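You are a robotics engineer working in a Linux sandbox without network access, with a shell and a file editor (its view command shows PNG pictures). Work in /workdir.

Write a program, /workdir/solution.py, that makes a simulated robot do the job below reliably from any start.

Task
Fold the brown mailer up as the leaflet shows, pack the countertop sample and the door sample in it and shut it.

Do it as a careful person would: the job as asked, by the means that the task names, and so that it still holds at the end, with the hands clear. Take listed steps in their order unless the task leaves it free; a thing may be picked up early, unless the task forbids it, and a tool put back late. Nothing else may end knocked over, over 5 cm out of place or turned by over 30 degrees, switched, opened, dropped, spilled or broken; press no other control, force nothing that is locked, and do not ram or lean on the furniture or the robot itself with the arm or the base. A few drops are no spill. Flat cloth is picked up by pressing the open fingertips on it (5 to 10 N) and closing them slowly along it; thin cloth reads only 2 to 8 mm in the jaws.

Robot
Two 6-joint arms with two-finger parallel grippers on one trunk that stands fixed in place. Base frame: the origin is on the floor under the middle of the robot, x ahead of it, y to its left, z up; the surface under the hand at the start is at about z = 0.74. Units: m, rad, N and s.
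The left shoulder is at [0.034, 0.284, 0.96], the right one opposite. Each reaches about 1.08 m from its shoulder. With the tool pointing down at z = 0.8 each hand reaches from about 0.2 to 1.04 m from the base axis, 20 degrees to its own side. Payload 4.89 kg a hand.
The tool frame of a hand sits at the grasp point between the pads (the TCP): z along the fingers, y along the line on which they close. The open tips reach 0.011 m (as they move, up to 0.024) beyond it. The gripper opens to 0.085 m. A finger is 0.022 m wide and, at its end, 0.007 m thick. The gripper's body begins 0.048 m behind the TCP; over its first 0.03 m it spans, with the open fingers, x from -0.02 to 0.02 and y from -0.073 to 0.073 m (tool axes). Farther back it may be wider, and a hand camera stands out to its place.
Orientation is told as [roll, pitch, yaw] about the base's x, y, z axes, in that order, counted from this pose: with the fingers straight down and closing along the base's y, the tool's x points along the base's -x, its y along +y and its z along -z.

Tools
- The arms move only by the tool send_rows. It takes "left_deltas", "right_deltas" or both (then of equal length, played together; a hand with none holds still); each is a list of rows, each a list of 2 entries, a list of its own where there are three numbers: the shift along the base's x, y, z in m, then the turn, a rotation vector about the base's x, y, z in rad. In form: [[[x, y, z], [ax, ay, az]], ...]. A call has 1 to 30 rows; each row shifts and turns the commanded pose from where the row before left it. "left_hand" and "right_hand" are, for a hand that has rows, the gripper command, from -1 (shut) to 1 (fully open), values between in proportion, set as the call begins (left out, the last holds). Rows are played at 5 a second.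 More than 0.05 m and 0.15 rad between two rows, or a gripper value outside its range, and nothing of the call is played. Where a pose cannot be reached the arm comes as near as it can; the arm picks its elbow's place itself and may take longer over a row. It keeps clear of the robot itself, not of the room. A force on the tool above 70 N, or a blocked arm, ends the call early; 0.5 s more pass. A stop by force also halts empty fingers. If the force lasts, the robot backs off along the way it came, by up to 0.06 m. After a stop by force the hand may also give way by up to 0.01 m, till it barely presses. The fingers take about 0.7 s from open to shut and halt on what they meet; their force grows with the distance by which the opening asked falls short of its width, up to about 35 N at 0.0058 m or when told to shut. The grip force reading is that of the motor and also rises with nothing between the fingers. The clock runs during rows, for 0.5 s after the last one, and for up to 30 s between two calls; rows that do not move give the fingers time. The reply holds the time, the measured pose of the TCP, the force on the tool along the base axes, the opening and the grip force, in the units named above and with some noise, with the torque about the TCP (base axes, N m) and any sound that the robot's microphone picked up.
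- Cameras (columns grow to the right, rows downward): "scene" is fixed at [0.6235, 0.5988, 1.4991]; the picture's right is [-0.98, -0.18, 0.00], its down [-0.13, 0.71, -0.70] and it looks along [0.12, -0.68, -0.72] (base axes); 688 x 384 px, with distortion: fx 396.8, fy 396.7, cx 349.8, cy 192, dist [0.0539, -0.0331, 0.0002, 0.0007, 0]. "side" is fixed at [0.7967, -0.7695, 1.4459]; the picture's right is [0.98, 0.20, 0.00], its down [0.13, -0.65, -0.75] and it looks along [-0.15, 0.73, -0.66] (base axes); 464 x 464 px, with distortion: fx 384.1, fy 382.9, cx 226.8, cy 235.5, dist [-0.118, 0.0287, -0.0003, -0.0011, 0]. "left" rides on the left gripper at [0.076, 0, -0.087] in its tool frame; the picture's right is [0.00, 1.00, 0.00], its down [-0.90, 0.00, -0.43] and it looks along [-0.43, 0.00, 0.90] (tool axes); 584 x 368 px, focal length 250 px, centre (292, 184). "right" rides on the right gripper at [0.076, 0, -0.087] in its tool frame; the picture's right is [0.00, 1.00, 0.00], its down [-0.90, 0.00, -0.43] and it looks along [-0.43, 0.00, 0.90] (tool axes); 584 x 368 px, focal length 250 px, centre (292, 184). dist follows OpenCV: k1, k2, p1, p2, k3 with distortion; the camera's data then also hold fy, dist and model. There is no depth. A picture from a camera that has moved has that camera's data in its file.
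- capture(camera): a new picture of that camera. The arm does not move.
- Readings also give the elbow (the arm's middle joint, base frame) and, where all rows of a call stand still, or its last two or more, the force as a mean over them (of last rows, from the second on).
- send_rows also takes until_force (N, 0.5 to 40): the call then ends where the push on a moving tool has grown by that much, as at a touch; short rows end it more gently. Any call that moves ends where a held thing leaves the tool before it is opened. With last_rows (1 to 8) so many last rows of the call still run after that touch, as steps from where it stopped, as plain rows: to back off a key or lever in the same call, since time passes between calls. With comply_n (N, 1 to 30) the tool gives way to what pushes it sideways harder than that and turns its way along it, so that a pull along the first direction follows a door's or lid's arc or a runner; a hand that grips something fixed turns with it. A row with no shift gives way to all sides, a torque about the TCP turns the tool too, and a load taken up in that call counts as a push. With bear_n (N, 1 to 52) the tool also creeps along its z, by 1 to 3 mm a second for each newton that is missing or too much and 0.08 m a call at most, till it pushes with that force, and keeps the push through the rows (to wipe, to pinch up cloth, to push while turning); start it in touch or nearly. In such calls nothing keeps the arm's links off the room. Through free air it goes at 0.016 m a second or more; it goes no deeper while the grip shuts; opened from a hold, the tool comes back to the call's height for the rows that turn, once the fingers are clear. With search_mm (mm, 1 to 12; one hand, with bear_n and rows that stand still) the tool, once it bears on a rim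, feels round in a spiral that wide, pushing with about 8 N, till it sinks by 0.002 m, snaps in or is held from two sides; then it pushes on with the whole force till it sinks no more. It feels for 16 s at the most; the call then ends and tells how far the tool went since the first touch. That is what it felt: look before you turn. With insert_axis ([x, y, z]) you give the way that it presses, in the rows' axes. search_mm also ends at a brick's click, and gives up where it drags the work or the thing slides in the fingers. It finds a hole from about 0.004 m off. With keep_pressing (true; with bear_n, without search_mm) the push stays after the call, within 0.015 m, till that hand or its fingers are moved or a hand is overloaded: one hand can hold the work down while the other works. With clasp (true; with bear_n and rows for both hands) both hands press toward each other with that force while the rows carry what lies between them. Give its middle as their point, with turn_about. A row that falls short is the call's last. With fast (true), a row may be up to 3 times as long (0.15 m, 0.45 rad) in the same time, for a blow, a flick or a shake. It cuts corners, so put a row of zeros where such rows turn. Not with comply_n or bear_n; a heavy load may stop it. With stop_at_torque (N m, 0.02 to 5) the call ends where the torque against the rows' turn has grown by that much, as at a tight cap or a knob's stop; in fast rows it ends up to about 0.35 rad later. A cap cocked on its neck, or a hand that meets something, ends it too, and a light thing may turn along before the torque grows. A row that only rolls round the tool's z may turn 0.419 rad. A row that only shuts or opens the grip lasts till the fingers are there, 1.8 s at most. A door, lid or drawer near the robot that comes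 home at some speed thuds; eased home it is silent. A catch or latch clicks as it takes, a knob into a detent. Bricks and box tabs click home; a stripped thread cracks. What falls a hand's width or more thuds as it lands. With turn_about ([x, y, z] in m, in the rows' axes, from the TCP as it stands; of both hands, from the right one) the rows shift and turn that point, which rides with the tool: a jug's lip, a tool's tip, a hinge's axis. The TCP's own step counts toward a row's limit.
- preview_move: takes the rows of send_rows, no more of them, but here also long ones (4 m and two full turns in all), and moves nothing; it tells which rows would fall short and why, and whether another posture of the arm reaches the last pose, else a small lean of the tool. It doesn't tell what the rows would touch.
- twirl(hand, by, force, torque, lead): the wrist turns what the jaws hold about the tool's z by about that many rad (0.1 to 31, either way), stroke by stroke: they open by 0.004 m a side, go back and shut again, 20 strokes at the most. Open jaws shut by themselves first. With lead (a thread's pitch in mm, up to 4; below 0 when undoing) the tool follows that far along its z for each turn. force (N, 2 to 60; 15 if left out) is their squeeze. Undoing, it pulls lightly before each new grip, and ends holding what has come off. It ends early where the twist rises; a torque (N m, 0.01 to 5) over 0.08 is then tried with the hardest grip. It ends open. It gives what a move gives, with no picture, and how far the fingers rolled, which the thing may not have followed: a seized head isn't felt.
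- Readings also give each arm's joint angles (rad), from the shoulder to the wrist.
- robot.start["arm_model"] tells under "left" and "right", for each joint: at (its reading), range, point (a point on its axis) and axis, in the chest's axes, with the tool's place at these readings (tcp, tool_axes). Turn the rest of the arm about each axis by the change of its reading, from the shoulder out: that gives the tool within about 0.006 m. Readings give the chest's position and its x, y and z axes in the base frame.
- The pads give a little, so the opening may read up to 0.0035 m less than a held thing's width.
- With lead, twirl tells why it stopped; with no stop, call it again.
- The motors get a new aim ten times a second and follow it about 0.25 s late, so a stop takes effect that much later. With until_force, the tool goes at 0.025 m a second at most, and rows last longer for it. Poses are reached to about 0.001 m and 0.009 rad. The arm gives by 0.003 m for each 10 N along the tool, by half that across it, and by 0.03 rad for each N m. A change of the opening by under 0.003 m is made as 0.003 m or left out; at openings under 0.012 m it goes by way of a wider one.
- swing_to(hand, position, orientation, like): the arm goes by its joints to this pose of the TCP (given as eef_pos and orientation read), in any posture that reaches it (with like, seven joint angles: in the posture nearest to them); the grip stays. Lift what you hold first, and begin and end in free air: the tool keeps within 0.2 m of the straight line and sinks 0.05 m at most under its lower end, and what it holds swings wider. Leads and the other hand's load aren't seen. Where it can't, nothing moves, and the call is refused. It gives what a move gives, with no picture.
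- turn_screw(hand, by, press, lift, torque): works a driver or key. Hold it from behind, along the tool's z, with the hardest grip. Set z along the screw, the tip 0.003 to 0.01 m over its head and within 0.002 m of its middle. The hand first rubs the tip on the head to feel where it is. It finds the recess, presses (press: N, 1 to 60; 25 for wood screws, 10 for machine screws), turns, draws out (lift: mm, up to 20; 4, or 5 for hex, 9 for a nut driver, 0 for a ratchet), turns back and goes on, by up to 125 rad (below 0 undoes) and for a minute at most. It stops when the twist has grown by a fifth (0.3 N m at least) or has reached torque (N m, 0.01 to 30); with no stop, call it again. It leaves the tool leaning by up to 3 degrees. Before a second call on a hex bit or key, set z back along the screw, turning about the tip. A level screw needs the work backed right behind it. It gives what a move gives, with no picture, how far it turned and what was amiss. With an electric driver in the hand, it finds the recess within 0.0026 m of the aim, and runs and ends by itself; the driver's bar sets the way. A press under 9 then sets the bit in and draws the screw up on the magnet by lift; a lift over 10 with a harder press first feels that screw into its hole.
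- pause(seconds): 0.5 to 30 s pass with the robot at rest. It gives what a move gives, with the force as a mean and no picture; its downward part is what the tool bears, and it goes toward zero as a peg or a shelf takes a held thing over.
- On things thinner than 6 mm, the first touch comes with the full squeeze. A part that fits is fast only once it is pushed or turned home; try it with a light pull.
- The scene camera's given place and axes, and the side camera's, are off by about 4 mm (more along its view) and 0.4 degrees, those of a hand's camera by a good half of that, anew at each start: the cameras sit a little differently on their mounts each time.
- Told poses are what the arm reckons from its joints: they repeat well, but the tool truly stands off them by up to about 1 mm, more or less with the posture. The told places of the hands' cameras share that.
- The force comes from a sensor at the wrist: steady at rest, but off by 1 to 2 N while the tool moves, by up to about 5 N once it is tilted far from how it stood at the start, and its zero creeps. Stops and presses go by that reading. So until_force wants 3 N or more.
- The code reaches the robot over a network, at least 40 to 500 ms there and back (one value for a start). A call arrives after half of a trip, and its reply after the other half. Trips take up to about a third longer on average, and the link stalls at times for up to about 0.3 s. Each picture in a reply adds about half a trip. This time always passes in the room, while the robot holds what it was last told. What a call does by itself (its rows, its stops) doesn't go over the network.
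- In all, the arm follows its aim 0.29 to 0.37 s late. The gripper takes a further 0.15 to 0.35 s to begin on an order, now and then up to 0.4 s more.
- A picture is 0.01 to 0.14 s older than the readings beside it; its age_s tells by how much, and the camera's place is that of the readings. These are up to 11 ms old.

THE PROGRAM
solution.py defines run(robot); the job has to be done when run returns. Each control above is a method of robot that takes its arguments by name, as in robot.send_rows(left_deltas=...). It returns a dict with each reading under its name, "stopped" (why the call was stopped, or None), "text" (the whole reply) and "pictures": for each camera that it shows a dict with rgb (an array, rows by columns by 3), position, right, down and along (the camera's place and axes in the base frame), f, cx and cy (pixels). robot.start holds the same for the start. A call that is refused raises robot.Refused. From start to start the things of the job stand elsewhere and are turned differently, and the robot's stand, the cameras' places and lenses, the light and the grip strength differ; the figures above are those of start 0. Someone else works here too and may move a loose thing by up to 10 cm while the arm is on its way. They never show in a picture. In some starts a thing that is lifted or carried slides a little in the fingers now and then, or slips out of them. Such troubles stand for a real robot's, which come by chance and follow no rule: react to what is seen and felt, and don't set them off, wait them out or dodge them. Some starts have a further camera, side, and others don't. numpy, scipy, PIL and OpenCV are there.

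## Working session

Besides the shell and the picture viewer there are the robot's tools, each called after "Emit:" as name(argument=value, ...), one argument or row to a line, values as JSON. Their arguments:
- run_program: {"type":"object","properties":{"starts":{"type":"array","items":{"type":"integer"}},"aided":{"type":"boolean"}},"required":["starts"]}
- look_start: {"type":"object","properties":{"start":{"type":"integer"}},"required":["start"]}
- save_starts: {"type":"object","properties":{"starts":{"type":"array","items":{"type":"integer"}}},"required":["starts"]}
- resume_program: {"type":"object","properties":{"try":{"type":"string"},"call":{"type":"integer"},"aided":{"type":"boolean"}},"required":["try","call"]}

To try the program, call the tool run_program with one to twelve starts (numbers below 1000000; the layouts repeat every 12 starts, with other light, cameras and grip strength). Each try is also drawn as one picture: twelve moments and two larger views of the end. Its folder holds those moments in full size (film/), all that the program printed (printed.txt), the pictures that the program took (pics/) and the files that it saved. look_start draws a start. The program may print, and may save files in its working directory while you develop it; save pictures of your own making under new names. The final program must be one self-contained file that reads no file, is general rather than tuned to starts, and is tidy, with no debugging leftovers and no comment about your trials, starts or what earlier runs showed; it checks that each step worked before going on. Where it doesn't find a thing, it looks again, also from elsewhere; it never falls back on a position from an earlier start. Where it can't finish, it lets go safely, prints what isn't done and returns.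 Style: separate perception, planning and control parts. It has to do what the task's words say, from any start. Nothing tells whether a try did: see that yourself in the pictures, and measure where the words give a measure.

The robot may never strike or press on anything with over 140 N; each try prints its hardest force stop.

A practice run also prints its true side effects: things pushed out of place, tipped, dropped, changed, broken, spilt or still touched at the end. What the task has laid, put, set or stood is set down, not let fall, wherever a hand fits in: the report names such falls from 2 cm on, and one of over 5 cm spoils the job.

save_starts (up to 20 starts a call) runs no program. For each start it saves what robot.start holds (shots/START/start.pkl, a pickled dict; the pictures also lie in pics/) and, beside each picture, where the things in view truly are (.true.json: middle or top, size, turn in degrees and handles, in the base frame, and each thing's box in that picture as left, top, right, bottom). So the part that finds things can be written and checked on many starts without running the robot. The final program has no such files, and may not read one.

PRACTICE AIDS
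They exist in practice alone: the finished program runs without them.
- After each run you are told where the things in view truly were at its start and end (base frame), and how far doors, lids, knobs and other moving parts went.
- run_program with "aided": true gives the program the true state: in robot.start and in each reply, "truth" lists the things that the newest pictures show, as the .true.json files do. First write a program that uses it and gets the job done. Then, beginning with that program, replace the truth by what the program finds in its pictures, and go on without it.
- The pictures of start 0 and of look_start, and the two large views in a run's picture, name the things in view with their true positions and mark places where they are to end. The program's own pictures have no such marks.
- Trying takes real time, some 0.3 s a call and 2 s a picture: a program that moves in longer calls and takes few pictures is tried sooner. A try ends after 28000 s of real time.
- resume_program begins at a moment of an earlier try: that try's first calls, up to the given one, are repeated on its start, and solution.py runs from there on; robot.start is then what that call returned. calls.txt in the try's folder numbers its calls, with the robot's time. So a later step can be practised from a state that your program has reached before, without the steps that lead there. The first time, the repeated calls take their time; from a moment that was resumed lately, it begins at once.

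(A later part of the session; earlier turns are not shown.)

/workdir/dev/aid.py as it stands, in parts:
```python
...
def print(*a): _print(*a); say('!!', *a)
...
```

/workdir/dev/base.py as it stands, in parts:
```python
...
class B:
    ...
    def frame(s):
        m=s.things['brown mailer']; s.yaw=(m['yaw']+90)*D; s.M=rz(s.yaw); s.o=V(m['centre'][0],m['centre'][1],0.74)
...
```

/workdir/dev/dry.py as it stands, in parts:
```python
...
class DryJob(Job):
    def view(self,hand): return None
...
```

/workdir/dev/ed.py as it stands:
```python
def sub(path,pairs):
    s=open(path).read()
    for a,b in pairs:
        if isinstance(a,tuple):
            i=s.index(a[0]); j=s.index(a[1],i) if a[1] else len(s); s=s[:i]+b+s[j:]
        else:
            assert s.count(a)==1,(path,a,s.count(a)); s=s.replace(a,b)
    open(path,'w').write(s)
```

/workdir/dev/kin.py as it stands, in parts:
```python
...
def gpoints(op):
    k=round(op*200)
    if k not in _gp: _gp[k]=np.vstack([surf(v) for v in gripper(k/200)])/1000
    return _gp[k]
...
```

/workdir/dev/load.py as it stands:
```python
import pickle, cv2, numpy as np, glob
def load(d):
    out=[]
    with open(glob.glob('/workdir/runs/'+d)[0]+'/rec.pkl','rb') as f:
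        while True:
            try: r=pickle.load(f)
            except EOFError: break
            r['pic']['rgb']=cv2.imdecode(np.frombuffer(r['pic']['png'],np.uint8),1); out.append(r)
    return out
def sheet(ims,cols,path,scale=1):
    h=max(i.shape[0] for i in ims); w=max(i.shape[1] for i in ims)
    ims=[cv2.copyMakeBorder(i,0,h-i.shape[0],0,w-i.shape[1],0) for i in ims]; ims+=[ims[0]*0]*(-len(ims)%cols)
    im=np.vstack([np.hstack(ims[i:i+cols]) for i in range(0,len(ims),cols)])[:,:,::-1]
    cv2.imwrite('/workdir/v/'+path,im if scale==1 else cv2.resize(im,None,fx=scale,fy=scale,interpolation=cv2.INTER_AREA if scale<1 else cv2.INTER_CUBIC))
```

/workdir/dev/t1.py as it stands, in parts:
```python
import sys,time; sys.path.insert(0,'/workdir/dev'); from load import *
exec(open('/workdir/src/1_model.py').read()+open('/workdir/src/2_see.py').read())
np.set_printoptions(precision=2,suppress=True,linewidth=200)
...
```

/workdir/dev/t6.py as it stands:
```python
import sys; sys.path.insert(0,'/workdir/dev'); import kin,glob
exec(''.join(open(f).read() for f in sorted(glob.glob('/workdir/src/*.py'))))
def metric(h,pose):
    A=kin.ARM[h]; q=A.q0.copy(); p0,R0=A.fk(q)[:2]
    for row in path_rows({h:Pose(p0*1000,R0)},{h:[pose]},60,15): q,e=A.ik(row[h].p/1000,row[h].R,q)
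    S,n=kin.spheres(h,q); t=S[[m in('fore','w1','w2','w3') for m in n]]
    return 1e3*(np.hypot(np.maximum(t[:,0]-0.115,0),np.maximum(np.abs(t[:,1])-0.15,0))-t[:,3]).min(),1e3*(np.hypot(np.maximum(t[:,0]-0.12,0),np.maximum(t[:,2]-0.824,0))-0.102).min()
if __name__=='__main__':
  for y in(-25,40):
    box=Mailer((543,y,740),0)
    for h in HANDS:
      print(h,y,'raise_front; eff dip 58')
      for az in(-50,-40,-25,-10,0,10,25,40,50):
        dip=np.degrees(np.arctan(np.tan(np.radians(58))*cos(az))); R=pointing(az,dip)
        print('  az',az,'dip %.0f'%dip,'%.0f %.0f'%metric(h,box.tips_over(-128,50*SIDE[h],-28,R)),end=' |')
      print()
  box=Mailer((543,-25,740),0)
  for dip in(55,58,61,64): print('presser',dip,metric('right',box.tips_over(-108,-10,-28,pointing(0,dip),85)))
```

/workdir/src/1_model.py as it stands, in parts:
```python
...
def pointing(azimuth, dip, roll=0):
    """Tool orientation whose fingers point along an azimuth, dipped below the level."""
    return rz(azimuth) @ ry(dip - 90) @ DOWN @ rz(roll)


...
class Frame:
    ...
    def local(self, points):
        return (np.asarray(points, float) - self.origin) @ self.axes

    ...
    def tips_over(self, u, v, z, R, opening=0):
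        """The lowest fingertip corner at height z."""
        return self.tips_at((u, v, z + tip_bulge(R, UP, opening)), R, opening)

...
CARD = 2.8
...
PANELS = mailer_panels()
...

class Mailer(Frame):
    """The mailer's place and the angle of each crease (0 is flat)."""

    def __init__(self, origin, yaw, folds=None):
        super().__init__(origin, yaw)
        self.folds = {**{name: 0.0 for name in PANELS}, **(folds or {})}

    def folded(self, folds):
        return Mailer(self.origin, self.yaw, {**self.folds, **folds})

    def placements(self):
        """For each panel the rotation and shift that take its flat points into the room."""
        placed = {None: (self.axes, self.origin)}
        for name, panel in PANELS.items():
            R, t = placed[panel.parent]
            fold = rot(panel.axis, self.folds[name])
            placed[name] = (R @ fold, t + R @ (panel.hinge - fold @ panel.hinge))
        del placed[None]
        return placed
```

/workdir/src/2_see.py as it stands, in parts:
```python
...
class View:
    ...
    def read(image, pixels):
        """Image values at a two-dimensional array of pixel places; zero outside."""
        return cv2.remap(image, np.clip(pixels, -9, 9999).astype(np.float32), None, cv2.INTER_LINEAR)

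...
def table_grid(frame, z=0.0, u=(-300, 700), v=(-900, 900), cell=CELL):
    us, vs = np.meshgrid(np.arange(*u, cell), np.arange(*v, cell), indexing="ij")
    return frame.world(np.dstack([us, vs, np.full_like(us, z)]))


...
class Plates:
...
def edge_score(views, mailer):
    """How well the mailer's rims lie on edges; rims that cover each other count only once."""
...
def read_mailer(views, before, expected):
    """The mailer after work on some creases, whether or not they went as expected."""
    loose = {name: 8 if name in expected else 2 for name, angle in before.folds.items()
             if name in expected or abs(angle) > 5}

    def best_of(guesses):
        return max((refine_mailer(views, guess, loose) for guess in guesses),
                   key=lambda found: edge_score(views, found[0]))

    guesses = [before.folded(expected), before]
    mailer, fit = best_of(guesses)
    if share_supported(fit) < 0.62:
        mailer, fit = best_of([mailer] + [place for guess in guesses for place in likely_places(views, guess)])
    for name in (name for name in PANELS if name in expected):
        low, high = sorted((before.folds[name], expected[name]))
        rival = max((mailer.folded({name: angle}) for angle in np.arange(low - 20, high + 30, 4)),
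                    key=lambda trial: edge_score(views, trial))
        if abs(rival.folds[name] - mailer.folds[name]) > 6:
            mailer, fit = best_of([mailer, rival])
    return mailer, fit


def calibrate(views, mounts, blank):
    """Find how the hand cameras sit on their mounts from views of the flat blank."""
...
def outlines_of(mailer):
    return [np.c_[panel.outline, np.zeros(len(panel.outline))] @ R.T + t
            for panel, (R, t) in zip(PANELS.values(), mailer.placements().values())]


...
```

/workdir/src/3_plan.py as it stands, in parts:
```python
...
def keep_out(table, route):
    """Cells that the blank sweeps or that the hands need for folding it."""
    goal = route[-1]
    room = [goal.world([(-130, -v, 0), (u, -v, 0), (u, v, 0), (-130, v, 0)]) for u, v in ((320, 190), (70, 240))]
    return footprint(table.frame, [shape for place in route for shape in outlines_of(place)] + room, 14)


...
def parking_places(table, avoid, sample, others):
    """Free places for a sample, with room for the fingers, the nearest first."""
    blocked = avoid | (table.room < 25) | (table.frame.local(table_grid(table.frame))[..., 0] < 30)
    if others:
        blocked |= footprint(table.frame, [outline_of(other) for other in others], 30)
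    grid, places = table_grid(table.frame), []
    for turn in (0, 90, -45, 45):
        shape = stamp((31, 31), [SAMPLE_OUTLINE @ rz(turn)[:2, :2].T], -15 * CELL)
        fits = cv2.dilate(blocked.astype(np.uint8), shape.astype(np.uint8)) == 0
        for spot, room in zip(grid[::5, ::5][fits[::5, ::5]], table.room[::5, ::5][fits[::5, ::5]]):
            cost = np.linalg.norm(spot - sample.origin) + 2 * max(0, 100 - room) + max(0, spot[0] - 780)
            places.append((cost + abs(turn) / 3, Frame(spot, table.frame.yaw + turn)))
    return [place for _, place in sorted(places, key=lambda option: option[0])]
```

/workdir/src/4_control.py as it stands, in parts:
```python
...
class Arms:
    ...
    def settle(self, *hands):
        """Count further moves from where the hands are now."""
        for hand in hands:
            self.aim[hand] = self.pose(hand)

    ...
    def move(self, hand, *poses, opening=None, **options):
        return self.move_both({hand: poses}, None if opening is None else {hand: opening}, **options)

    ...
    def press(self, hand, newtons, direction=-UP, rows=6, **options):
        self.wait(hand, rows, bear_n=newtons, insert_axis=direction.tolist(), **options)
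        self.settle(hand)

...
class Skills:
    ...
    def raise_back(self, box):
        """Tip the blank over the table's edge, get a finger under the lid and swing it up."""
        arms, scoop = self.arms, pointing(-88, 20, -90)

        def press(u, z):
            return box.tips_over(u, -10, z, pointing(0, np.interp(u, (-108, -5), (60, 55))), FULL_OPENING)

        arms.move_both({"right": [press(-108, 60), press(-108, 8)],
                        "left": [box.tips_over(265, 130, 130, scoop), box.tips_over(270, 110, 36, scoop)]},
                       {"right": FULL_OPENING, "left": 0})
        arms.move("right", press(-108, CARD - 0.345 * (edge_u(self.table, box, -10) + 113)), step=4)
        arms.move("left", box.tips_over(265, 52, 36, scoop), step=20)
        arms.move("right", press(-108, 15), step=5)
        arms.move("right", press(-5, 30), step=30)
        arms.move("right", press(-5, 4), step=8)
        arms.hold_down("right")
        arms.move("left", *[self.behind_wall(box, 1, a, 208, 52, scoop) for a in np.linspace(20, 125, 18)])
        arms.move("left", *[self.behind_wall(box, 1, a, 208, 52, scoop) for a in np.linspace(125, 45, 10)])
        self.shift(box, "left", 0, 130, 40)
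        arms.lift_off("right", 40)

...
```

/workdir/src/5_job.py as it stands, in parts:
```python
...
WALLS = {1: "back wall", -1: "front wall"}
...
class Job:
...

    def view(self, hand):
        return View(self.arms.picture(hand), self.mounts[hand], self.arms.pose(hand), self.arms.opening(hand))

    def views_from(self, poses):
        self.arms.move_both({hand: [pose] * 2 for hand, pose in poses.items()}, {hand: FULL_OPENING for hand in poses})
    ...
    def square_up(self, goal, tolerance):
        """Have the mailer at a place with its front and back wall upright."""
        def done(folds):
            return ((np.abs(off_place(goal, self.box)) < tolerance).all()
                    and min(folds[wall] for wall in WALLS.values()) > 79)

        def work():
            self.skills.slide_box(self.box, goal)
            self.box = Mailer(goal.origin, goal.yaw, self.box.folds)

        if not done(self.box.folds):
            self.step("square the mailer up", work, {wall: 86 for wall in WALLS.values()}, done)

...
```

```bash
cd /workdir && python3 - <<'E'
exec(open('/workdir/dev/ed.py').read())
sub('/workdir/src/1_model.py',[("class Mailer(Frame):",'''def panels_beyond(name):
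    """The panels that hang on a panel, directly or through others."""
    children = [child for child, panel in PANELS.items() if panel.parent == name]
    return children + [farther for child in children for farther in panels_beyond(child)]


class Mailer(Frame):''')])
sub('/workdir/src/2_see.py',[
(("        low, high = sorted((before.folds[name], expected[name]))","    return mailer, fit\n\n\ndef calibrate"),'''        low, high = sorted((before.folds[name], expected[name]))
        undone = {other: before.folds[other] for other in panels_beyond(name)
                  if abs(before.folds[other] - mailer.folds[other]) > 30}
        rival = max((mailer.folded({**beyond, name: angle}) for angle in np.arange(low - 20, high + 30, 4)
                     for beyond in ([{}, undone] if undone else [{}])),
                    key=lambda trial: edge_score(views, trial))
        if max(abs(rival.folds[other] - mailer.folds[other]) for other in PANELS) > 6:
            mailer, fit = best_of([mailer, rival])
''')])
E
python3 dev/ev.py '03[89]*' | tail -30; grep -A3 -h "^[0-9]* [0-9]*s look" runs/039_start1[679]/log.txt | grep "LOOK" | grep -v "Fw=7[0-9] Bw=8\|^   LOOK 0.1s" | head -24
```

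```text
038s1#264 1.9s sh0.87 [0.1 0.7] -0.3 Lwt=90(81) Liw=89(99)
038s1#292 2.2s sh0.85 [-0.2  0.7] -0.5 Rwt=93(82) Riw=87(97)
038s3#207 1.9s sh0.84 [ 0.2 -0.4] -0.1 Liw=84(94)
038s6#359 1.8s sh0.72 [ 0.6 -0.5] -0.3 flap=99(104)
038s6#368 0.6s sh0.74 [ 0.4 -0.5] -0.3 Low=95(90)
5 flagged; 787 angles, p50/90/99 [0.6 2.2 4.7]
   LOOK 1.2s [588.5  47.5] 2.5 
   LOOK 0.3s [541.8  41. ] -0.4 Bw=53
   LOOK 0.3s [542.9  40.1] 1.5 Fw=48 Bw=51
   LOOK 0.4s [541.6  39.8] 1.8 Fw=48 Bw=86 LBe=-18 RBe=-19
   LOOK 0.4s [544.7  39.7] 2.4 Fw=81 Bw=86 LBe=-18 LFe=-14 RBe=-19 RFe=-13
   LOOK 0.8s [542.2  41. ] 2.6 Fw=73 Bw=75 LBe=-18 LFe=-14 RBe=87 RFe=88
   LOOK 0.8s [542.8  40.4] 1.8 Fw=68 Bw=71 LBe=86 LFe=88 RBe=87 RFe=88
   LOOK 0.5s [542.3  45.2] -0.1 Fw=72 Bw=79 LBe=86 LFe=88 RBe=86 RFe=86
   LOOK 1.3s [542.1  45.2] -0.1 Fw=71 Bw=79 LBe=83 LFe=87 RBe=86 RFe=86
   LOOK 0.3s [589.8  66. ] -0.8 Bw=42 lid=-2
   LOOK 0.3s [589.   65.7] -0.7 Bw=52
   LOOK 0.3s [589.8  64.5] 0.6 Fw=46 Bw=51
   LOOK 0.5s [587.6  64.5] 1.0 Fw=46 Bw=84 LBe=-18 RBe=-18
   LOOK 0.6s [593.1  64.4] 2.4 Fw=81 Bw=83 LBe=-18 LFe=-13 RBe=-18 RFe=-14
   LOOK 0.8s [592.3  63.5] 2.5 Fw=72 Bw=74 LBe=-18 LFe=-14 RBe=87 RFe=86
   LOOK 0.7s [592.   63.3] 1.8 Fw=67 Bw=69 LBe=83 LFe=88 RBe=87 RFe=86
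   LOOK 0.5s [592.5  66. ] 0.1 Fw=71 Bw=79 LBe=83 LFe=87 RBe=86 RFe=85
   LOOK 0.5s [591.8  65.8] 0.3 Fw=71 Bw=79 LBe=84 LFe=87 RBe=86 RFe=84
   LOOK 1.1s [591.1  66.4] 0.1 Fw=74 Bw=79 LBe=83 LFe=88 RBe=87 RFe=84
   LOOK 0.3s [543.2 151.3] -0.4 Bw=53
   LOOK 0.3s [544.4 149.4] 1.6 Fw=46 Bw=51
   LOOK 0.5s [543.2 149.6] 1.8 Fw=46 Bw=86 LBe=-20 RBe=-21
   LOOK 0.4s [545.9 149.5] 2.5 Fw=82 Bw=86 LBe=-20 LFe=-16 RBe=-21 RFe=-15
   LOOK 0.8s [544.4 149.2] 2.6 Fw=73 Bw=77 LBe=-21 LFe=-16 RBe=88 RFe=88
```

```bash
cd /workdir && sed -n '/== 1/,/== 2/p' runs/039_start16/log.txt | grep -v "grip_sample\|lift_sample\|check_hold\|   err\|stand_aside" | cut -c1-150 | head -75; sed -n '/== 2/,/raise_front/p' runs/039_start17/log.txt | cut -c1-150 | head -18
```

```text
== 1 lay the blank at the table's edge from call 17
19 33s pick: r [72 -296 137] F[-1 0 1] o85 |
21 34s pick: r [93 -282 100] F[-1 0 0] o85 |
   HELD [ 1.5  0.  -3.2] -0.8 0.68 true [-1.5  0.1 -1. ] 0
28 44s park: r [22 -285 44] F[-1 0 0] o50 | door@[780 -181 764 -180 0]
   HELD [-1.6  0.  -1.4] 0.1 1.0 true [-1.6  0.   0.1] 0
31 47s park: r [23 -285 30] F[-1 0 0] o50 | door@[780 -181 750 -180 0]
32 49s park: r [23 -285 30] F[0 0 1] o58 |
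33 50s park: r [22 -285 70] F[-1 0 1] o58 |
34 51s park: r [22 -285 160] F[-1 0 1] o58 |
35 53s look: l [-13 160 254] F[2 0 0] o85 r [-99 -71 256] F[-1 1 1] o85 |
   LOOK 0.1s [656.6  77.9] 20.5 
39 58s pick: r [-1 -275 138] F[0 0 1] o85 |
41 60s pick: r [23 -284 101] F[0 0 1] o85 |
   HELD [-0.3 -0.  -3.2] -0.4 0.89 true [-1.   0.2 -1.9] 0
48 69s park: r [22 -285 44] F[-1 0 0] o50 | door@[780 -181 763 180 0]
   HELD [-1.1 -0.  -2.4] 0.0 1.0 true [-1.3  0.  -1.4] 0
51 71s park: r [23 -285 31] F[-1 0 2] o50 | door@[781 -181 749 180 0]
52 73s park: r [23 -285 31] F[-1 0 1] o58 |
53 74s park: r [23 -285 71] F[-1 0 1] o58 |
54 76s park: r [22 -285 160] F[-1 0 0] o58 |
55 78s look: l [-13 160 255] F[1 1 0] o85 r [-99 -72 257] F[-1 1 0] o85 |
   LOOK 0.1s [656.8  77.9] 20.5 
59 83s pick: r [0 -274 139] F[-1 0 1] o85 |
61 84s pick: r [23 -285 102] F[-1 0 1] o85 |
   HELD [-1.  -0.  -3.9] -0.4 0.93 true [-0.9  0.1 -2.7] 0
68 94s park: r [23 -285 45] F[0 0 0] o50 |
   HELD [-0.3 -0.  -3.9] -0.6 0.86 true [-0.9  0.2 -2. ] 0
71 96s park: r [23 -285 32] F[0 0 0] o50 | door@[780 -181 750 -180 0]
72 98s park: r [22 -285 32] F[0 0 1] o58 |
73 99s park: r [23 -285 72] F[0 0 0] o58 |
74 101s park: r [22 -285 161] F[0 0 1] o58 |
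75 103s look: l [-13 160 255] F[2 0 0] o85 r [-99 -73 257] F[-1 1 0] o85 |
   LOOK 0.1s [656.5  77.8] 20.5 
79 108s pick: r [-1 -275 139] F[-1 0 2] o85 |
81 109s pick: r [23 -284 102] F[-1 0 1] o85 |
   HELD [-1.9 -0.  -3.5] 0.2 1.0 true [-1.9  0.5 -3.3] 0
88 120s park: r [16 -304 47] F[0 0 0] o50 | door@[780 -201 764 -180 0]
   HELD [-1.7 -0.  -3.9] -0.0 1.0 true [-1.8  0.9 -2.3] 0
91 122s park: r [16 -304 33] F[-1 0 0] o50 | door@[780 -201 750 -180 0]
92 124s park: r [16 -304 33] F[-1 0 0] o58 |
93 125s park: r [16 -304 73] F[0 0 1] o58 |
94 126s park: r [16 -304 162] F[-1 1 1] o58 |
95 129s look: l [-14 160 254] F[2 1 -1] o85 r [-99 -72 258] F[-2 1 1] o85 |
   LOOK 0.1s [656.7  78. ] 20.5 
98 132s slide_blank: l [-81 165 83] F[0 0 0] o0 r [82 -167 85] F[0 0 0] o0 |
99 133s slide_blank: l [-81 165 39] F[0 0 0] o0 r [82 -167 41] F[0 0 0] o0 |
100 134s slide_blank: l [-81 165 25] F[0 0 1] o0 r [82 -167 27] F[0 0 0] o0 |
101 136s slide_blank: l [-75 160 24] F[-3 3 6] o0 r [76 -160 25] F[-1 0 -1] o0 |
102 141s slide_blank: l [-122 181 23] F[1 0 0] o0 r [-93 -170 27] F[3 1 5] o0 | brown@[588 50 742 -88 0]
103 142s slide_blank: l [-124 185 23] F[0 0 0] o0 r [-92 -173 27] F[-1 3 6] o0 | brown@[589 48 742 -87 0]
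104 143s slide_blank: l [-124 185 83] F[0 0 0] o0 r [-91 -174 85] F[-1 0 -1] o0 |
105 146s look: l [-65 123 254] F[2 1 -1] o85 r [-63 -124 257] F[-1 0 0] o85 |
   LOOK 1.2s [588.5  47.5] 2.5 
109 152s pick: r [3 -305 139] F[0 1 0] o85 |
111 153s pick: r [23 -291 102] F[0 0 0] o85 |
   HELD [-1.7 -0.  -2.9] 1.5 0.74 true [-0.8 -0.1 -3.9] 0
118 163s park: r [-3 -289 46] F[-1 0 -2] o50 | countertop@[601 -241 763 0 0]
   HELD [-0.8 -0.  -4.6] 0.1 0.97 true [-0.8  0.5 -3.1] 0
121 166s park: r [-4 -290 33] F[-1 0 -2] o50 | countertop@[600 -242 750 0 0]
122 168s park: r [-4 -290 33] F[0 0 0] o58 |
123 169s park: r [-3 -290 73] F[-1 0 0] o58 |
124 170s park: r [-4 -290 162] F[-1 -1 0] o58 |
125 172s look: l [-59 128 254] F[1 1 0] o85 r [-69 -118 258] F[-1 0 0] o85 |
   LOOK 0.1s [588.2  47.4] 2.5 
128 175s slide_blank: l [-81 165 82] F[0 1 0] o0 r [82 -164 85] F[0 0 0] o0 |
129 176s slide_blank: l [-80 165 38] F[0 0 0] o0 r [82 -165 41] F[0 0 0] o0 |
130 178s slide_blank: l [-80 165 24] F[0 0 1] o0 r [82 -165 28] F[0 0 0] o0 |
131 179s slide_blank: l [-74 159 22] F[0 0 0] o0 r [76 -159 25] F[1 -1 0] o0 |
132 181s slide_blank: l [-102 162 22] F[0 0 0] o0 r [34 -162 27] F[1 0 4] o0 | brown@[562 45 742 -91 0]
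133 182s slide_blank: l [-105 165 22] F[0 0 0] o0 r [36 -165 27] F[-1 1 3] o0 | brown@[563 43 742 -91 0]
134 184s slide_blank: l [-105 166 82] F[0 0 0] o0 r [37 -165 85] F[-1 0 0] o0 |
135 186s look: l [-64 123 254] F[2 1 -1] o85 r [-63 -123 258] F[-2 0 1] o85 |
   LOOK 0.1s [561.3  42. ] -0.8 
138 188s slide_blank: l [81 165 82] F[0 1 1] o0 r [82 -165 85] F[-1 -1 1] o0 |
== 2 raise the front and back wall from call 51
52 79s raise_back: l [270 132 51] F[6 -2 -3] o0 r [-115 -10 22] F[1 1 0] o85 |
53 81s raise_back: r [-115 -10 -14] F[0 0 2] o85 | brown@[592 66 749 -91 18]
54 83s raise_back: l [265 75 51] F[6 -2 -3] o0 |
55 85s raise_back: r [-115 -10 29] F[0 0 0] o85 | brown@[592 66 747 -91 14]
56 87s raise_back: r [-12 -10 45] F[1 1 0] o85 |
57 88s raise_back: r [-13 -10 20] F[0 1 3] o85 |
58 90s raise_back: r [-12 -9 18] F[-1 -4 35] o86 | Bw=11 lid=8 brown@[592 66 742 -91 2]
59 92s raise_back: r [-12 -10 18] F[1 -1 35] o86 |
60 96s raise_back: l [-47 75 189] F[7 -2 -2] o0 | Bw=93 Lwg=13 brown@[587 66 753 -91 33]
61 99s raise_back: l [218 75 147] F[5 -2 -3] o0 | Bw=47 lid=1 Lwg=1 brown@[592 66 741 -91 0]
62 101s raise_back: l [219 204 187] F[6 -2 -3] o0 | Bw=40
63 103s raise_back: r [-14 -11 51] F[0 0 0] o85 |
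64 106s look: l [-65 123 254] F[3 -1 -1] o85 r [-64 -125 255] F[0 0 0] o85 |
   LOOK 0.3s [589.8  66. ] -0.8 Bw=42 lid=-2
   err [-1.2 -0. ] 0.2 
67 110s raise_back: l [270 132 51] F[7 -2 -2] o0 r [-113 -10 23] F[1 0 1] o85 |
68 113s raise_back: r [-113 -10 -13] F[0 0 2] o85 | brown@[590 66 748 -91 17]
```

```bash
cd /workdir && python3 - <<'E'
import sys,glob; sys.path.insert(0,'/workdir/dev'); import kin
exec(open('/workdir/dev/t6.py').read().split("if __name__")[0])
box=Mailer((543,-25,740),0)
for u,dip in((-5,55),(0,52),(3,50),(6,48)):
    p=box.tips_over(u,-10,CARD,pointing(0,dip),85); P=box.local(kin.gpoints(0.085)*1000@p.R.T+p.p); out=[]
    for a in(118,122,126):
        m=Mailer((0,0,0),0,{'back wall':a}); pl=m.placements(); R,t=pl['lid']; f=(P-t)@R; w=(f[:,0]>70)&(f[:,0]<304); out.append(round(f[w,2].min()-2.8))
    print(u,dip,'gap to lid',out,'lowest corner u %.0f'%P[P[:,2]<P[:,2].min()+0.6,0].mean(),'trunk,plate %.0f %.0f'%metric('right',p),'cam z %.0f'%P[P[:,0]<-110,2].min())
E
```

```text
-5 55 gap to lid [11, 1, -9] lowest corner u -14 trunk,plate 150 98 cam z 30
0 52 gap to lid [12, 2, -8] lowest corner u -9 trunk,plate 147 91 cam z 24
3 50 gap to lid [12, 3, -7] lowest corner u -5 trunk,plate 145 87 cam z 19
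6 48 gap to lid [13, 4, -6] lowest corner u -2 trunk,plate 143 83 cam z 15
```

```bash
cd /workdir && python3 - <<'E'
exec(open('/workdir/dev/ed.py').read())
sub('/workdir/src/4_control.py',[
("np.interp(u, (-108, -5), (60, 55))","np.interp(u, (-108, 3), (60, 50))"),
('arms.move("right", press(-5, 30), step=30)\n        arms.move("right", press(-5, 4), step=8)','arms.move("right", press(3, 30), step=30)\n        arms.move("right", press(3, 4), step=8)'),
])
sub('/workdir/src/5_job.py',[
("""    def view(self, hand):
""","""    def view(self, hand):
        \"\"\"A picture from a hand at rest; its moves count anew from here.\"\"\"
        self.arms.settle(hand)
"""),
("min(folds[wall] for wall in WALLS.values()) > 79","min(folds[wall] for wall in WALLS.values()) > 76"),
("{wall: 86 for wall in WALLS.values()}, done)","{wall: 85 for wall in WALLS.values()}, done)"),
])
sub('/workdir/src/3_plan.py',[
("""    blocked = avoid | (table.room < 25) | (table.frame.local(table_grid(table.frame))[..., 0] < 30)
""","""    blocked = (ndimage.binary_dilation(avoid, iterations=3) | (table.room < 25)
               | (table.frame.local(table_grid(table.frame))[..., 0] < 30))
"""),
("for shape in outlines_of(place)] + room, 14)","for shape in outlines_of(place)] + room, 8)"),
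])
E
./mk; for s in 0 10; do (python3 dev/dry.py 036_start$s > /tmp/dry$s.txt 2>&1 &) ; done; sleep 50; grep -hv "put_in\|tuck_flap\|crease_wall" /tmp/dry0.txt /tmp/dry10.txt | cut -c1-170
```

```text
edge [522.   28.3 740. ] 0.0 span (np.float64(-424.0), np.float64(356.0)) goal [545.  -15.7 740. ] {'door sample': (array([ 865.2, -176.7]), 63), 'countertop sample': (ar
   parked door sample [ 782.  -251.7  740. ] 0
   stroke to [555.  -15.7 740. ] 0
   stroke to [545.  -15.7 740. ] 0
Stopped: could not shut the lid.
Not done: shut the lid.
calls 270 robot time 526 cpu 9
edge [520.   65.5 740. ] 0.0 span (np.float64(-420.0), np.float64(368.0)) goal [543.  30. 740.] {'door sample': (array([ 571.4, -242.2]), -78), 'countertop sample': (arra
   parked door sample [ 580.  -314.5  740. ] 90
   parked countertop sample [ 700.  -234.5  740. ] 0
   stroke to [553.  30. 740.] 0
   stroke to [543.  30. 740.] 0
fold_ear          19s arms   37 grip-grip   own   98 body   81 table   26 ik 0.000 dq 0.21 el 150  l:Bw=3#109 l:Llidwg=0#108
Stopped: could not shut the lid.
Not done: shut the lid.
calls 283 robot time 551 cpu 9
```

Emit:
run_program(
  starts=[28,29,31,34],
  aided=true,
)

```text
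start 28: the program ran to its end; ended at 639 s after 351 calls; force stops 0; side effects: none; picture: runs/040_start28/film.png
truly, at the start (base frame, m): brown mailer middle [0.658, 0.078, 0.741], turned -69.0 degrees; countertop sample middle [0.627, -0.24, 0.749], turned 39.0 degrees; brown mailer inside top [0.661, 0.08, 0.743], turned -69.0 degrees; door sample middle [0.844, -0.152, 0.749], turned -127.0 degrees; filter bowl middle [0.69, -0.5, 0.846], turned -90.0 degrees; brown mailer left wall top middle [0.599, 0.234, 0.741], turned to 0.0 degrees (shut 90.0, open 0.0); brown mailer left outer wall middle [0.611, 0.201, 0.741], turned to 0.0 degrees (shut 90.0, open 0.0); brown mailer left inner wall middle [0.586, 0.267, 0.741], turned to 0.0 degrees (shut 90.0, open 0.0); brown mailer left back ear middle [0.701, 0.226, 0.741], turned to 0.0 degrees (shut 90.0, open 0.0); brown mailer left front ear middle [0.528, 0.16, 0.741], turned to -0.0 degrees (shut 90.0, open 0.0); brown mailer back wall middle [0.746, 0.112, 0.741], turned to -0.0 degrees (shut 90.0, open 0.0); brown mailer left lid wing middle [0.794, 0.248, 0.741], turned to 0.0 degrees (shut 90.0, open 0.0); brown mailer front wall middle [0.57, 0.045, 0.741], turned to 0.0 degrees (shut 90.0, open 0.0); new seal middle [0.765, -0.625, 0.766], turned 180.0 degrees; new paint filter middle [0.835, -0.625, 0.788], turned 180.0 degrees; brown mailer lid middle [0.832, 0.144, 0.741], turned to -0.0 degrees (shut 90.0, open 0.0)
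truly, at the end (base frame, m): brown mailer middle [0.654, 0.044, 0.741], turned -89.0 degrees; countertop sample middle [0.65, 0.103, 0.752], turned 2.0 degrees; brown mailer inside top [0.658, 0.044, 0.743], turned -89.0 degrees; door sample middle [0.651, 0.021, 0.752], turned -179.0 degrees; brown mailer left wall top middle [0.652, 0.14, 0.806], turned to 92.8 degrees (shut 90.0, open 0.0); brown mailer right wall top middle [0.656, -0.051, 0.806], turned to 92.3 degrees (shut 90.0, open 0.0); brown mailer right front ear middle [0.622, -0.051, 0.773], turned to 89.5 degrees (shut 90.0, open 0.0); brown mailer left front ear middle [0.618, 0.139, 0.773], turned to 89.5 degrees (shut 90.0, open 0.0); brown mailer left lid wing middle [0.653, 0.132, 0.78], turned to 89.1 degrees (shut 90.0, open 0.0); brown mailer right lid wing middle [0.657, -0.043, 0.78], turned to 89.1 degrees (shut 90.0, open 0.0); brown mailer left outer wall middle [0.652, 0.143, 0.774], turned to 89.6 degrees (shut 90.0, open 0.0); brown mailer right outer wall middle [0.656, -0.054, 0.774], turned to 89.6 degrees (shut 90.0, open 0.0); brown mailer left inner wall middle [0.653, 0.136, 0.774], turned to 86.6 degrees (shut 90.0, open 0.0); brown mailer right inner wall middle [0.656, -0.047, 0.774], turned to 87.1 degrees (shut 90.0, open 0.0); brown mailer lid middle [0.655, 0.044, 0.804], turned to 91.1 degrees (shut 90.0, open 0.0); brown mailer left back ear middle [0.686, 0.14, 0.772], turned to 89.6 degrees (shut 90.0, open 0.0)
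truly, parts that move: brown mailer left wall top turns from 90 (shut) to 0 (open) degrees: 0 at the start, -0.8 to 94.6 on the way, 92.8 at the end; brown mailer left outer wall turns from 90 (shut) to 0 (open) degrees: 0 at the start, -0.1 to 90.8 on the way, 89.6 at the end; brown mailer left inner wall turns from 90 (shut) to 0 (open) degrees: 0 at the start, 0 to 110.1 on the way, 86.6 at the end; brown mailer left back ear turns from 90 (shut) to 0 (open) degrees: 0 at the start, -40 to 168.5 on the way, 89.6 at the end; brown mailer left front ear turns from 90 (shut) to 0 (open) degrees: -0 at the start, -36.7 to 172 on the way, 89.5 at the end; brown mailer back wall turns from 90 (shut) to 0 (open) degrees: -0 at the start, -0.9 to 152.9 on the way, 91.1 at the end; brown mailer left lid wing turns from 90 (shut) to 0 (open) degrees: 0 at the start, 0 to 91.6 on the way, 89.1 at the end; brown mailer front wall turns from 90 (shut) to 0 (open) degrees: 0 at the start, -1.3 to 151.9 on the way, 89.2 at the end
The mailer is folded, packed and shut.

start 29: the program ran to its end; ended at 649 s after 392 calls; force stops 0; side effects: none; picture: runs/040_start29/film.png
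truly, at the start (base frame, m): brown mailer middle [0.743, 0.166, 0.741], turned -92.0 degrees; countertop sample middle [0.886, -0.089, 0.749], turned 101.0 degrees; brown mailer inside top [0.747, 0.166, 0.743], turned -92.0 degrees; door sample middle [0.8, -0.234, 0.749], turned -53.0 degrees; white insert cup middle [0.645, 0.51, 0.773], turned -92.0 degrees; brown mailer left inner wall middle [0.751, 0.368, 0.741], turned to 0.0 degrees (shut 90.0, open 0.0); teal insert cup middle [0.732, 0.51, 0.773], turned -84.0 degrees; brown mailer left front ear middle [0.656, 0.292, 0.741], turned to -0.0 degrees (shut 90.0, open 0.0); brown mailer left wall top middle [0.75, 0.333, 0.741], turned to 0.0 degrees (shut 90.0, open 0.0); brown mailer left outer wall middle [0.748, 0.297, 0.741], turned to 0.0 degrees (shut 90.0, open 0.0); teal insert cup middle [0.819, 0.51, 0.773], turned -96.0 degrees; brown mailer left back ear middle [0.841, 0.285, 0.741], turned to 0.0 degrees (shut 90.0, open 0.0); brown mailer front wall middle [0.65, 0.17, 0.741], turned to 0.0 degrees (shut 90.0, open 0.0); walnut rest bar middle [0.775, 0.59, 0.757], turned 0.0 degrees; filter bowl middle [0.74, -0.5, 0.846], turned -90.0 degrees; white insert cup middle [0.906, 0.51, 0.773], turned -88.0 degrees
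truly, at the end (base frame, m): brown mailer middle [0.664, 0.066, 0.741], turned -91.0 degrees; countertop sample middle [0.664, 0.125, 0.752], turned 180.0 degrees; brown mailer inside top [0.668, 0.066, 0.743], turned -91.0 degrees; door sample middle [0.662, 0.043, 0.752], turned -1.0 degrees; brown mailer right wall top middle [0.663, -0.03, 0.806], turned to 92.2 degrees (shut 90.0, open 0.0); brown mailer left wall top middle [0.665, 0.161, 0.806], turned to 90.6 degrees (shut 90.0, open 0.0); brown mailer right front ear middle [0.629, -0.029, 0.773], turned to 89.5 degrees (shut 90.0, open 0.0); brown mailer left front ear middle [0.631, 0.161, 0.773], turned to 89.5 degrees (shut 90.0, open 0.0); brown mailer right lid wing middle [0.663, -0.022, 0.78], turned to 88.8 degrees (shut 90.0, open 0.0); brown mailer left lid wing middle [0.666, 0.153, 0.78], turned to 89.1 degrees (shut 90.0, open 0.0); brown mailer right outer wall middle [0.663, -0.033, 0.774], turned to 89.6 degrees (shut 90.0, open 0.0); brown mailer right inner wall middle [0.663, -0.026, 0.774], turned to 87.4 degrees (shut 90.0, open 0.0); brown mailer left outer wall middle [0.666, 0.164, 0.774], turned to 89.6 degrees (shut 90.0, open 0.0); brown mailer left inner wall middle [0.665, 0.157, 0.774], turned to 88.7 degrees (shut 90.0, open 0.0); brown mailer lid middle [0.664, 0.066, 0.804], turned to 91.0 degrees (shut 90.0, open 0.0); brown mailer right back ear middle [0.696, -0.03, 0.772], turned to 89.6 degrees (shut 90.0, open 0.0)
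truly, parts that move: brown mailer left inner wall turns from 90 (shut) to 0 (open) degrees: 0 at the start, 0 to 109.7 on the way, 88.7 at the end; brown mailer left front ear turns from 90 (shut) to 0 (open) degrees: -0 at the start, -37 to 172 on the way, 89.5 at the end; brown mailer left wall top turns from 90 (shut) to 0 (open) degrees: 0 at the start, -0.9 to 92.5 on the way, 90.6 at the end; brown mailer left outer wall turns from 90 (shut) to 0 (open) degrees: 0 at the start, -0.1 to 90.9 on the way, 89.6 at the end; brown mailer left back ear turns from 90 (shut) to 0 (open) degrees: 0 at the start, -38.3 to 165.6 on the way, 89.6 at the end; brown mailer front wall turns from 90 (shut) to 0 (open) degrees: 0 at the start, -1.2 to 152 on the way, 89.2 at the end; brown mailer right front ear turns from 90 (shut) to 0 (open) degrees: -0 at the start, -37 to 169.4 on the way, 89.5 at the end; brown mailer right inner wall turns from 90 (shut) to 0 (open) degrees: 0 at the start, 0 to 109.7 on the way, 87.4 at the end
pack the door sample: the fingers missed the sample
The mailer is folded, packed and shut.

start 31: the program ran to its end; ended at 654 s after 354 calls; force stops 0; side effects: none; picture: runs/040_start31/film.png
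truly, at the start (base frame, m): brown mailer middle [0.682, 0.281, 0.741], turned -87.0 degrees; countertop sample middle [0.628, -0.155, 0.749], turned 6.0 degrees; brown mailer inside top [0.686, 0.281, 0.743], turned -87.0 degrees; door sample middle [0.849, 0.009, 0.749], turned 90.0 degrees; filter bowl middle [0.69, -0.4, 0.846], turned -90.0 degrees; brown mailer left outer wall middle [0.675, 0.412, 0.741], turned to 0.0 degrees (shut 90.0, open 0.0); brown mailer left wall top middle [0.674, 0.447, 0.741], turned to 0.0 degrees (shut 90.0, open 0.0); brown mailer left back ear middle [0.768, 0.408, 0.741], turned to 0.0 degrees (shut 90.0, open 0.0); brown mailer left inner wall middle [0.672, 0.483, 0.741], turned to 0.0 degrees (shut 90.0, open 0.0); brown mailer left front ear middle [0.583, 0.398, 0.741], turned to -0.0 degrees (shut 90.0, open 0.0); brown mailer back wall middle [0.776, 0.286, 0.741], turned to -0.0 degrees (shut 90.0, open 0.0); brown mailer front wall middle [0.589, 0.276, 0.741], turned to 0.0 degrees (shut 90.0, open 0.0); teal insert cup middle [0.682, 0.61, 0.773], turned -84.0 degrees; brown mailer left lid wing middle [0.863, 0.401, 0.741], turned to 0.0 degrees (shut 90.0, open 0.0); brown mailer right inner wall middle [0.693, 0.079, 0.741], turned to 0.0 degrees (shut 90.0, open 0.0); teal insert cup middle [0.769, 0.61, 0.773], turned -96.0 degrees
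truly, at the end (base frame, m): brown mailer middle [0.654, 0.149, 0.741], turned -91.0 degrees; countertop sample middle [0.656, 0.207, 0.752], turned 0.0 degrees; brown mailer inside top [0.658, 0.149, 0.743], turned -91.0 degrees; door sample middle [0.654, 0.125, 0.752], turned -1.0 degrees; brown mailer right wall top middle [0.653, 0.054, 0.806], turned to 92.3 degrees (shut 90.0, open 0.0); brown mailer left wall top middle [0.655, 0.244, 0.806], turned to 92.1 degrees (shut 90.0, open 0.0); brown mailer right front ear middle [0.619, 0.054, 0.773], turned to 89.5 degrees (shut 90.0, open 0.0); brown mailer left front ear middle [0.621, 0.244, 0.773], turned to 89.5 degrees (shut 90.0, open 0.0); brown mailer right lid wing middle [0.654, 0.061, 0.78], turned to 89.1 degrees (shut 90.0, open 0.0); brown mailer left lid wing middle [0.656, 0.236, 0.78], turned to 89.1 degrees (shut 90.0, open 0.0); brown mailer right outer wall middle [0.653, 0.05, 0.774], turned to 89.6 degrees (shut 90.0, open 0.0); brown mailer right inner wall middle [0.653, 0.057, 0.774], turned to 87.1 degrees (shut 90.0, open 0.0); brown mailer left outer wall middle [0.655, 0.247, 0.774], turned to 89.6 degrees (shut 90.0, open 0.0); brown mailer left inner wall middle [0.655, 0.24, 0.774], turned to 87.2 degrees (shut 90.0, open 0.0); brown mailer lid middle [0.655, 0.149, 0.804], turned to 91.2 degrees (shut 90.0, open 0.0); brown mailer right back ear middle [0.686, 0.053, 0.772], turned to 89.6 degrees (shut 90.0, open 0.0)
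truly, parts that move: brown mailer left outer wall turns from 90 (shut) to 0 (open) degrees: 0 at the start, -0.1 to 90.6 on the way, 89.6 at the end; brown mailer left wall top turns from 90 (shut) to 0 (open) degrees: 0 at the start, -0.9 to 94.6 on the way, 92.1 at the end; brown mailer left back ear turns from 90 (shut) to 0 (open) degrees: 0 at the start, -39.5 to 164.9 on the way, 89.6 at the end; brown mailer left inner wall turns from 90 (shut) to 0 (open) degrees: 0 at the start, 0 to 109.5 on the way, 87.2 at the end; brown mailer left front ear turns from 90 (shut) to 0 (open) degrees: -0 at the start, -39.6 to 172 on the way, 89.5 at the end; brown mailer back wall turns from 90 (shut) to 0 (open) degrees: -0 at the start, -0.9 to 152.6 on the way, 91 at the end; brown mailer front wall turns from 90 (shut) to 0 (open) degrees: 0 at the start, -1.2 to 152.6 on the way, 89.3 at the end; brown mailer left lid wing turns from 90 (shut) to 0 (open) degrees: 0 at the start, 0 to 91.3 on the way, 89.1 at the end
The mailer is folded, packed and shut.

start 34: the program ran to its end; ended at 764 s after 386 calls; force stops 0; side effects: none; picture: runs/040_start34/film.png
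truly, at the start (base frame, m): brown mailer middle [0.663, 0.065, 0.741], turned -56.0 degrees; countertop sample middle [0.678, -0.221, 0.749], turned 168.0 degrees; brown mailer inside top [0.666, 0.068, 0.743], turned -56.0 degrees; door sample middle [0.572, -0.242, 0.749], turned 102.0 degrees; brown mailer left wall top middle [0.57, 0.204, 0.741], turned to 0.0 degrees (shut 90.0, open 0.0); brown mailer left inner wall middle [0.551, 0.233, 0.741], turned to 0.0 degrees (shut 90.0, open 0.0); brown mailer left outer wall middle [0.59, 0.174, 0.741], turned to 0.0 degrees (shut 90.0, open 0.0); brown mailer left back ear middle [0.672, 0.219, 0.741], turned to 0.0 degrees (shut 90.0, open 0.0); brown mailer left front ear middle [0.518, 0.116, 0.741], turned to -0.0 degrees (shut 90.0, open 0.0); brown mailer left lid wing middle [0.757, 0.262, 0.741], turned to 0.0 degrees (shut 90.0, open 0.0); brown mailer back wall middle [0.741, 0.118, 0.741], turned to -0.0 degrees (shut 90.0, open 0.0); filter bowl middle [0.69, -0.55, 0.846], turned -90.0 degrees; white insert cup middle [0.595, 0.46, 0.773], turned -92.0 degrees; teal insert cup middle [0.682, 0.46, 0.773], turned -84.0 degrees; brown mailer front wall middle [0.585, 0.013, 0.741], turned to 0.0 degrees (shut 90.0, open 0.0); brown mailer lid middle [0.818, 0.169, 0.741], turned to -0.0 degrees (shut 90.0, open 0.0)
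truly, at the end (base frame, m): brown mailer middle [0.652, 0.032, 0.741], turned -90.0 degrees; countertop sample middle [0.649, 0.092, 0.752], turned -179.0 degrees; brown mailer inside top [0.656, 0.032, 0.743], turned -90.0 degrees; door sample middle [0.649, 0.01, 0.752], turned 0.0 degrees; brown mailer right wall top middle [0.652, -0.064, 0.806], turned to 92.2 degrees (shut 90.0, open 0.0); brown mailer left wall top middle [0.652, 0.127, 0.806], turned to 91.9 degrees (shut 90.0, open 0.0); brown mailer right front ear middle [0.618, -0.064, 0.773], turned to 89.5 degrees (shut 90.0, open 0.0); brown mailer left front ear middle [0.617, 0.127, 0.773], turned to 89.5 degrees (shut 90.0, open 0.0); brown mailer right lid wing middle [0.653, -0.056, 0.78], turned to 89.0 degrees (shut 90.0, open 0.0); brown mailer left lid wing middle [0.652, 0.119, 0.78], turned to 89.1 degrees (shut 90.0, open 0.0); brown mailer right outer wall middle [0.652, -0.067, 0.774], turned to 89.6 degrees (shut 90.0, open 0.0); brown mailer left outer wall middle [0.652, 0.13, 0.774], turned to 89.6 degrees (shut 90.0, open 0.0); brown mailer right inner wall middle [0.652, -0.06, 0.774], turned to 87.3 degrees (shut 90.0, open 0.0); brown mailer left inner wall middle [0.652, 0.123, 0.774], turned to 87.5 degrees (shut 90.0, open 0.0); brown mailer lid middle [0.652, 0.032, 0.804], turned to 91.1 degrees (shut 90.0, open 0.0); brown mailer right back ear middle [0.685, -0.063, 0.772], turned to 89.6 degrees (shut 90.0, open 0.0)
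truly, parts that move: brown mailer left wall top turns from 90 (shut) to 0 (open) degrees: 0 at the start, -0.9 to 94.3 on the way, 91.9 at the end; brown mailer left inner wall turns from 90 (shut) to 0 (open) degrees: 0 at the start, 0 to 109.9 on the way, 87.5 at the end; brown mailer left outer wall turns from 90 (shut) to 0 (open) degrees: 0 at the start, -0.1 to 90.6 on the way, 89.6 at the end; brown mailer left back ear turns from 90 (shut) to 0 (open) degrees: 0 at the start, -39.5 to 167.5 on the way, 89.6 at the end; brown mailer left front ear turns from 90 (shut) to 0 (open) degrees: -0 at the start, -38 to 172 on the way, 89.5 at the end; brown mailer left lid wing turns from 90 (shut) to 0 (open) degrees: 0 at the start, 0 to 92.8 on the way, 89.1 at the end; brown mailer back wall turns from 90 (shut) to 0 (open) degrees: -0 at the start, -1.1 to 152.6 on the way, 91.1 at the end; brown mailer front wall turns from 90 (shut) to 0 (open) degrees: 0 at the start, -1.5 to 152.2 on the way, 89.3 at the end
The mailer is folded, packed and shut.
```

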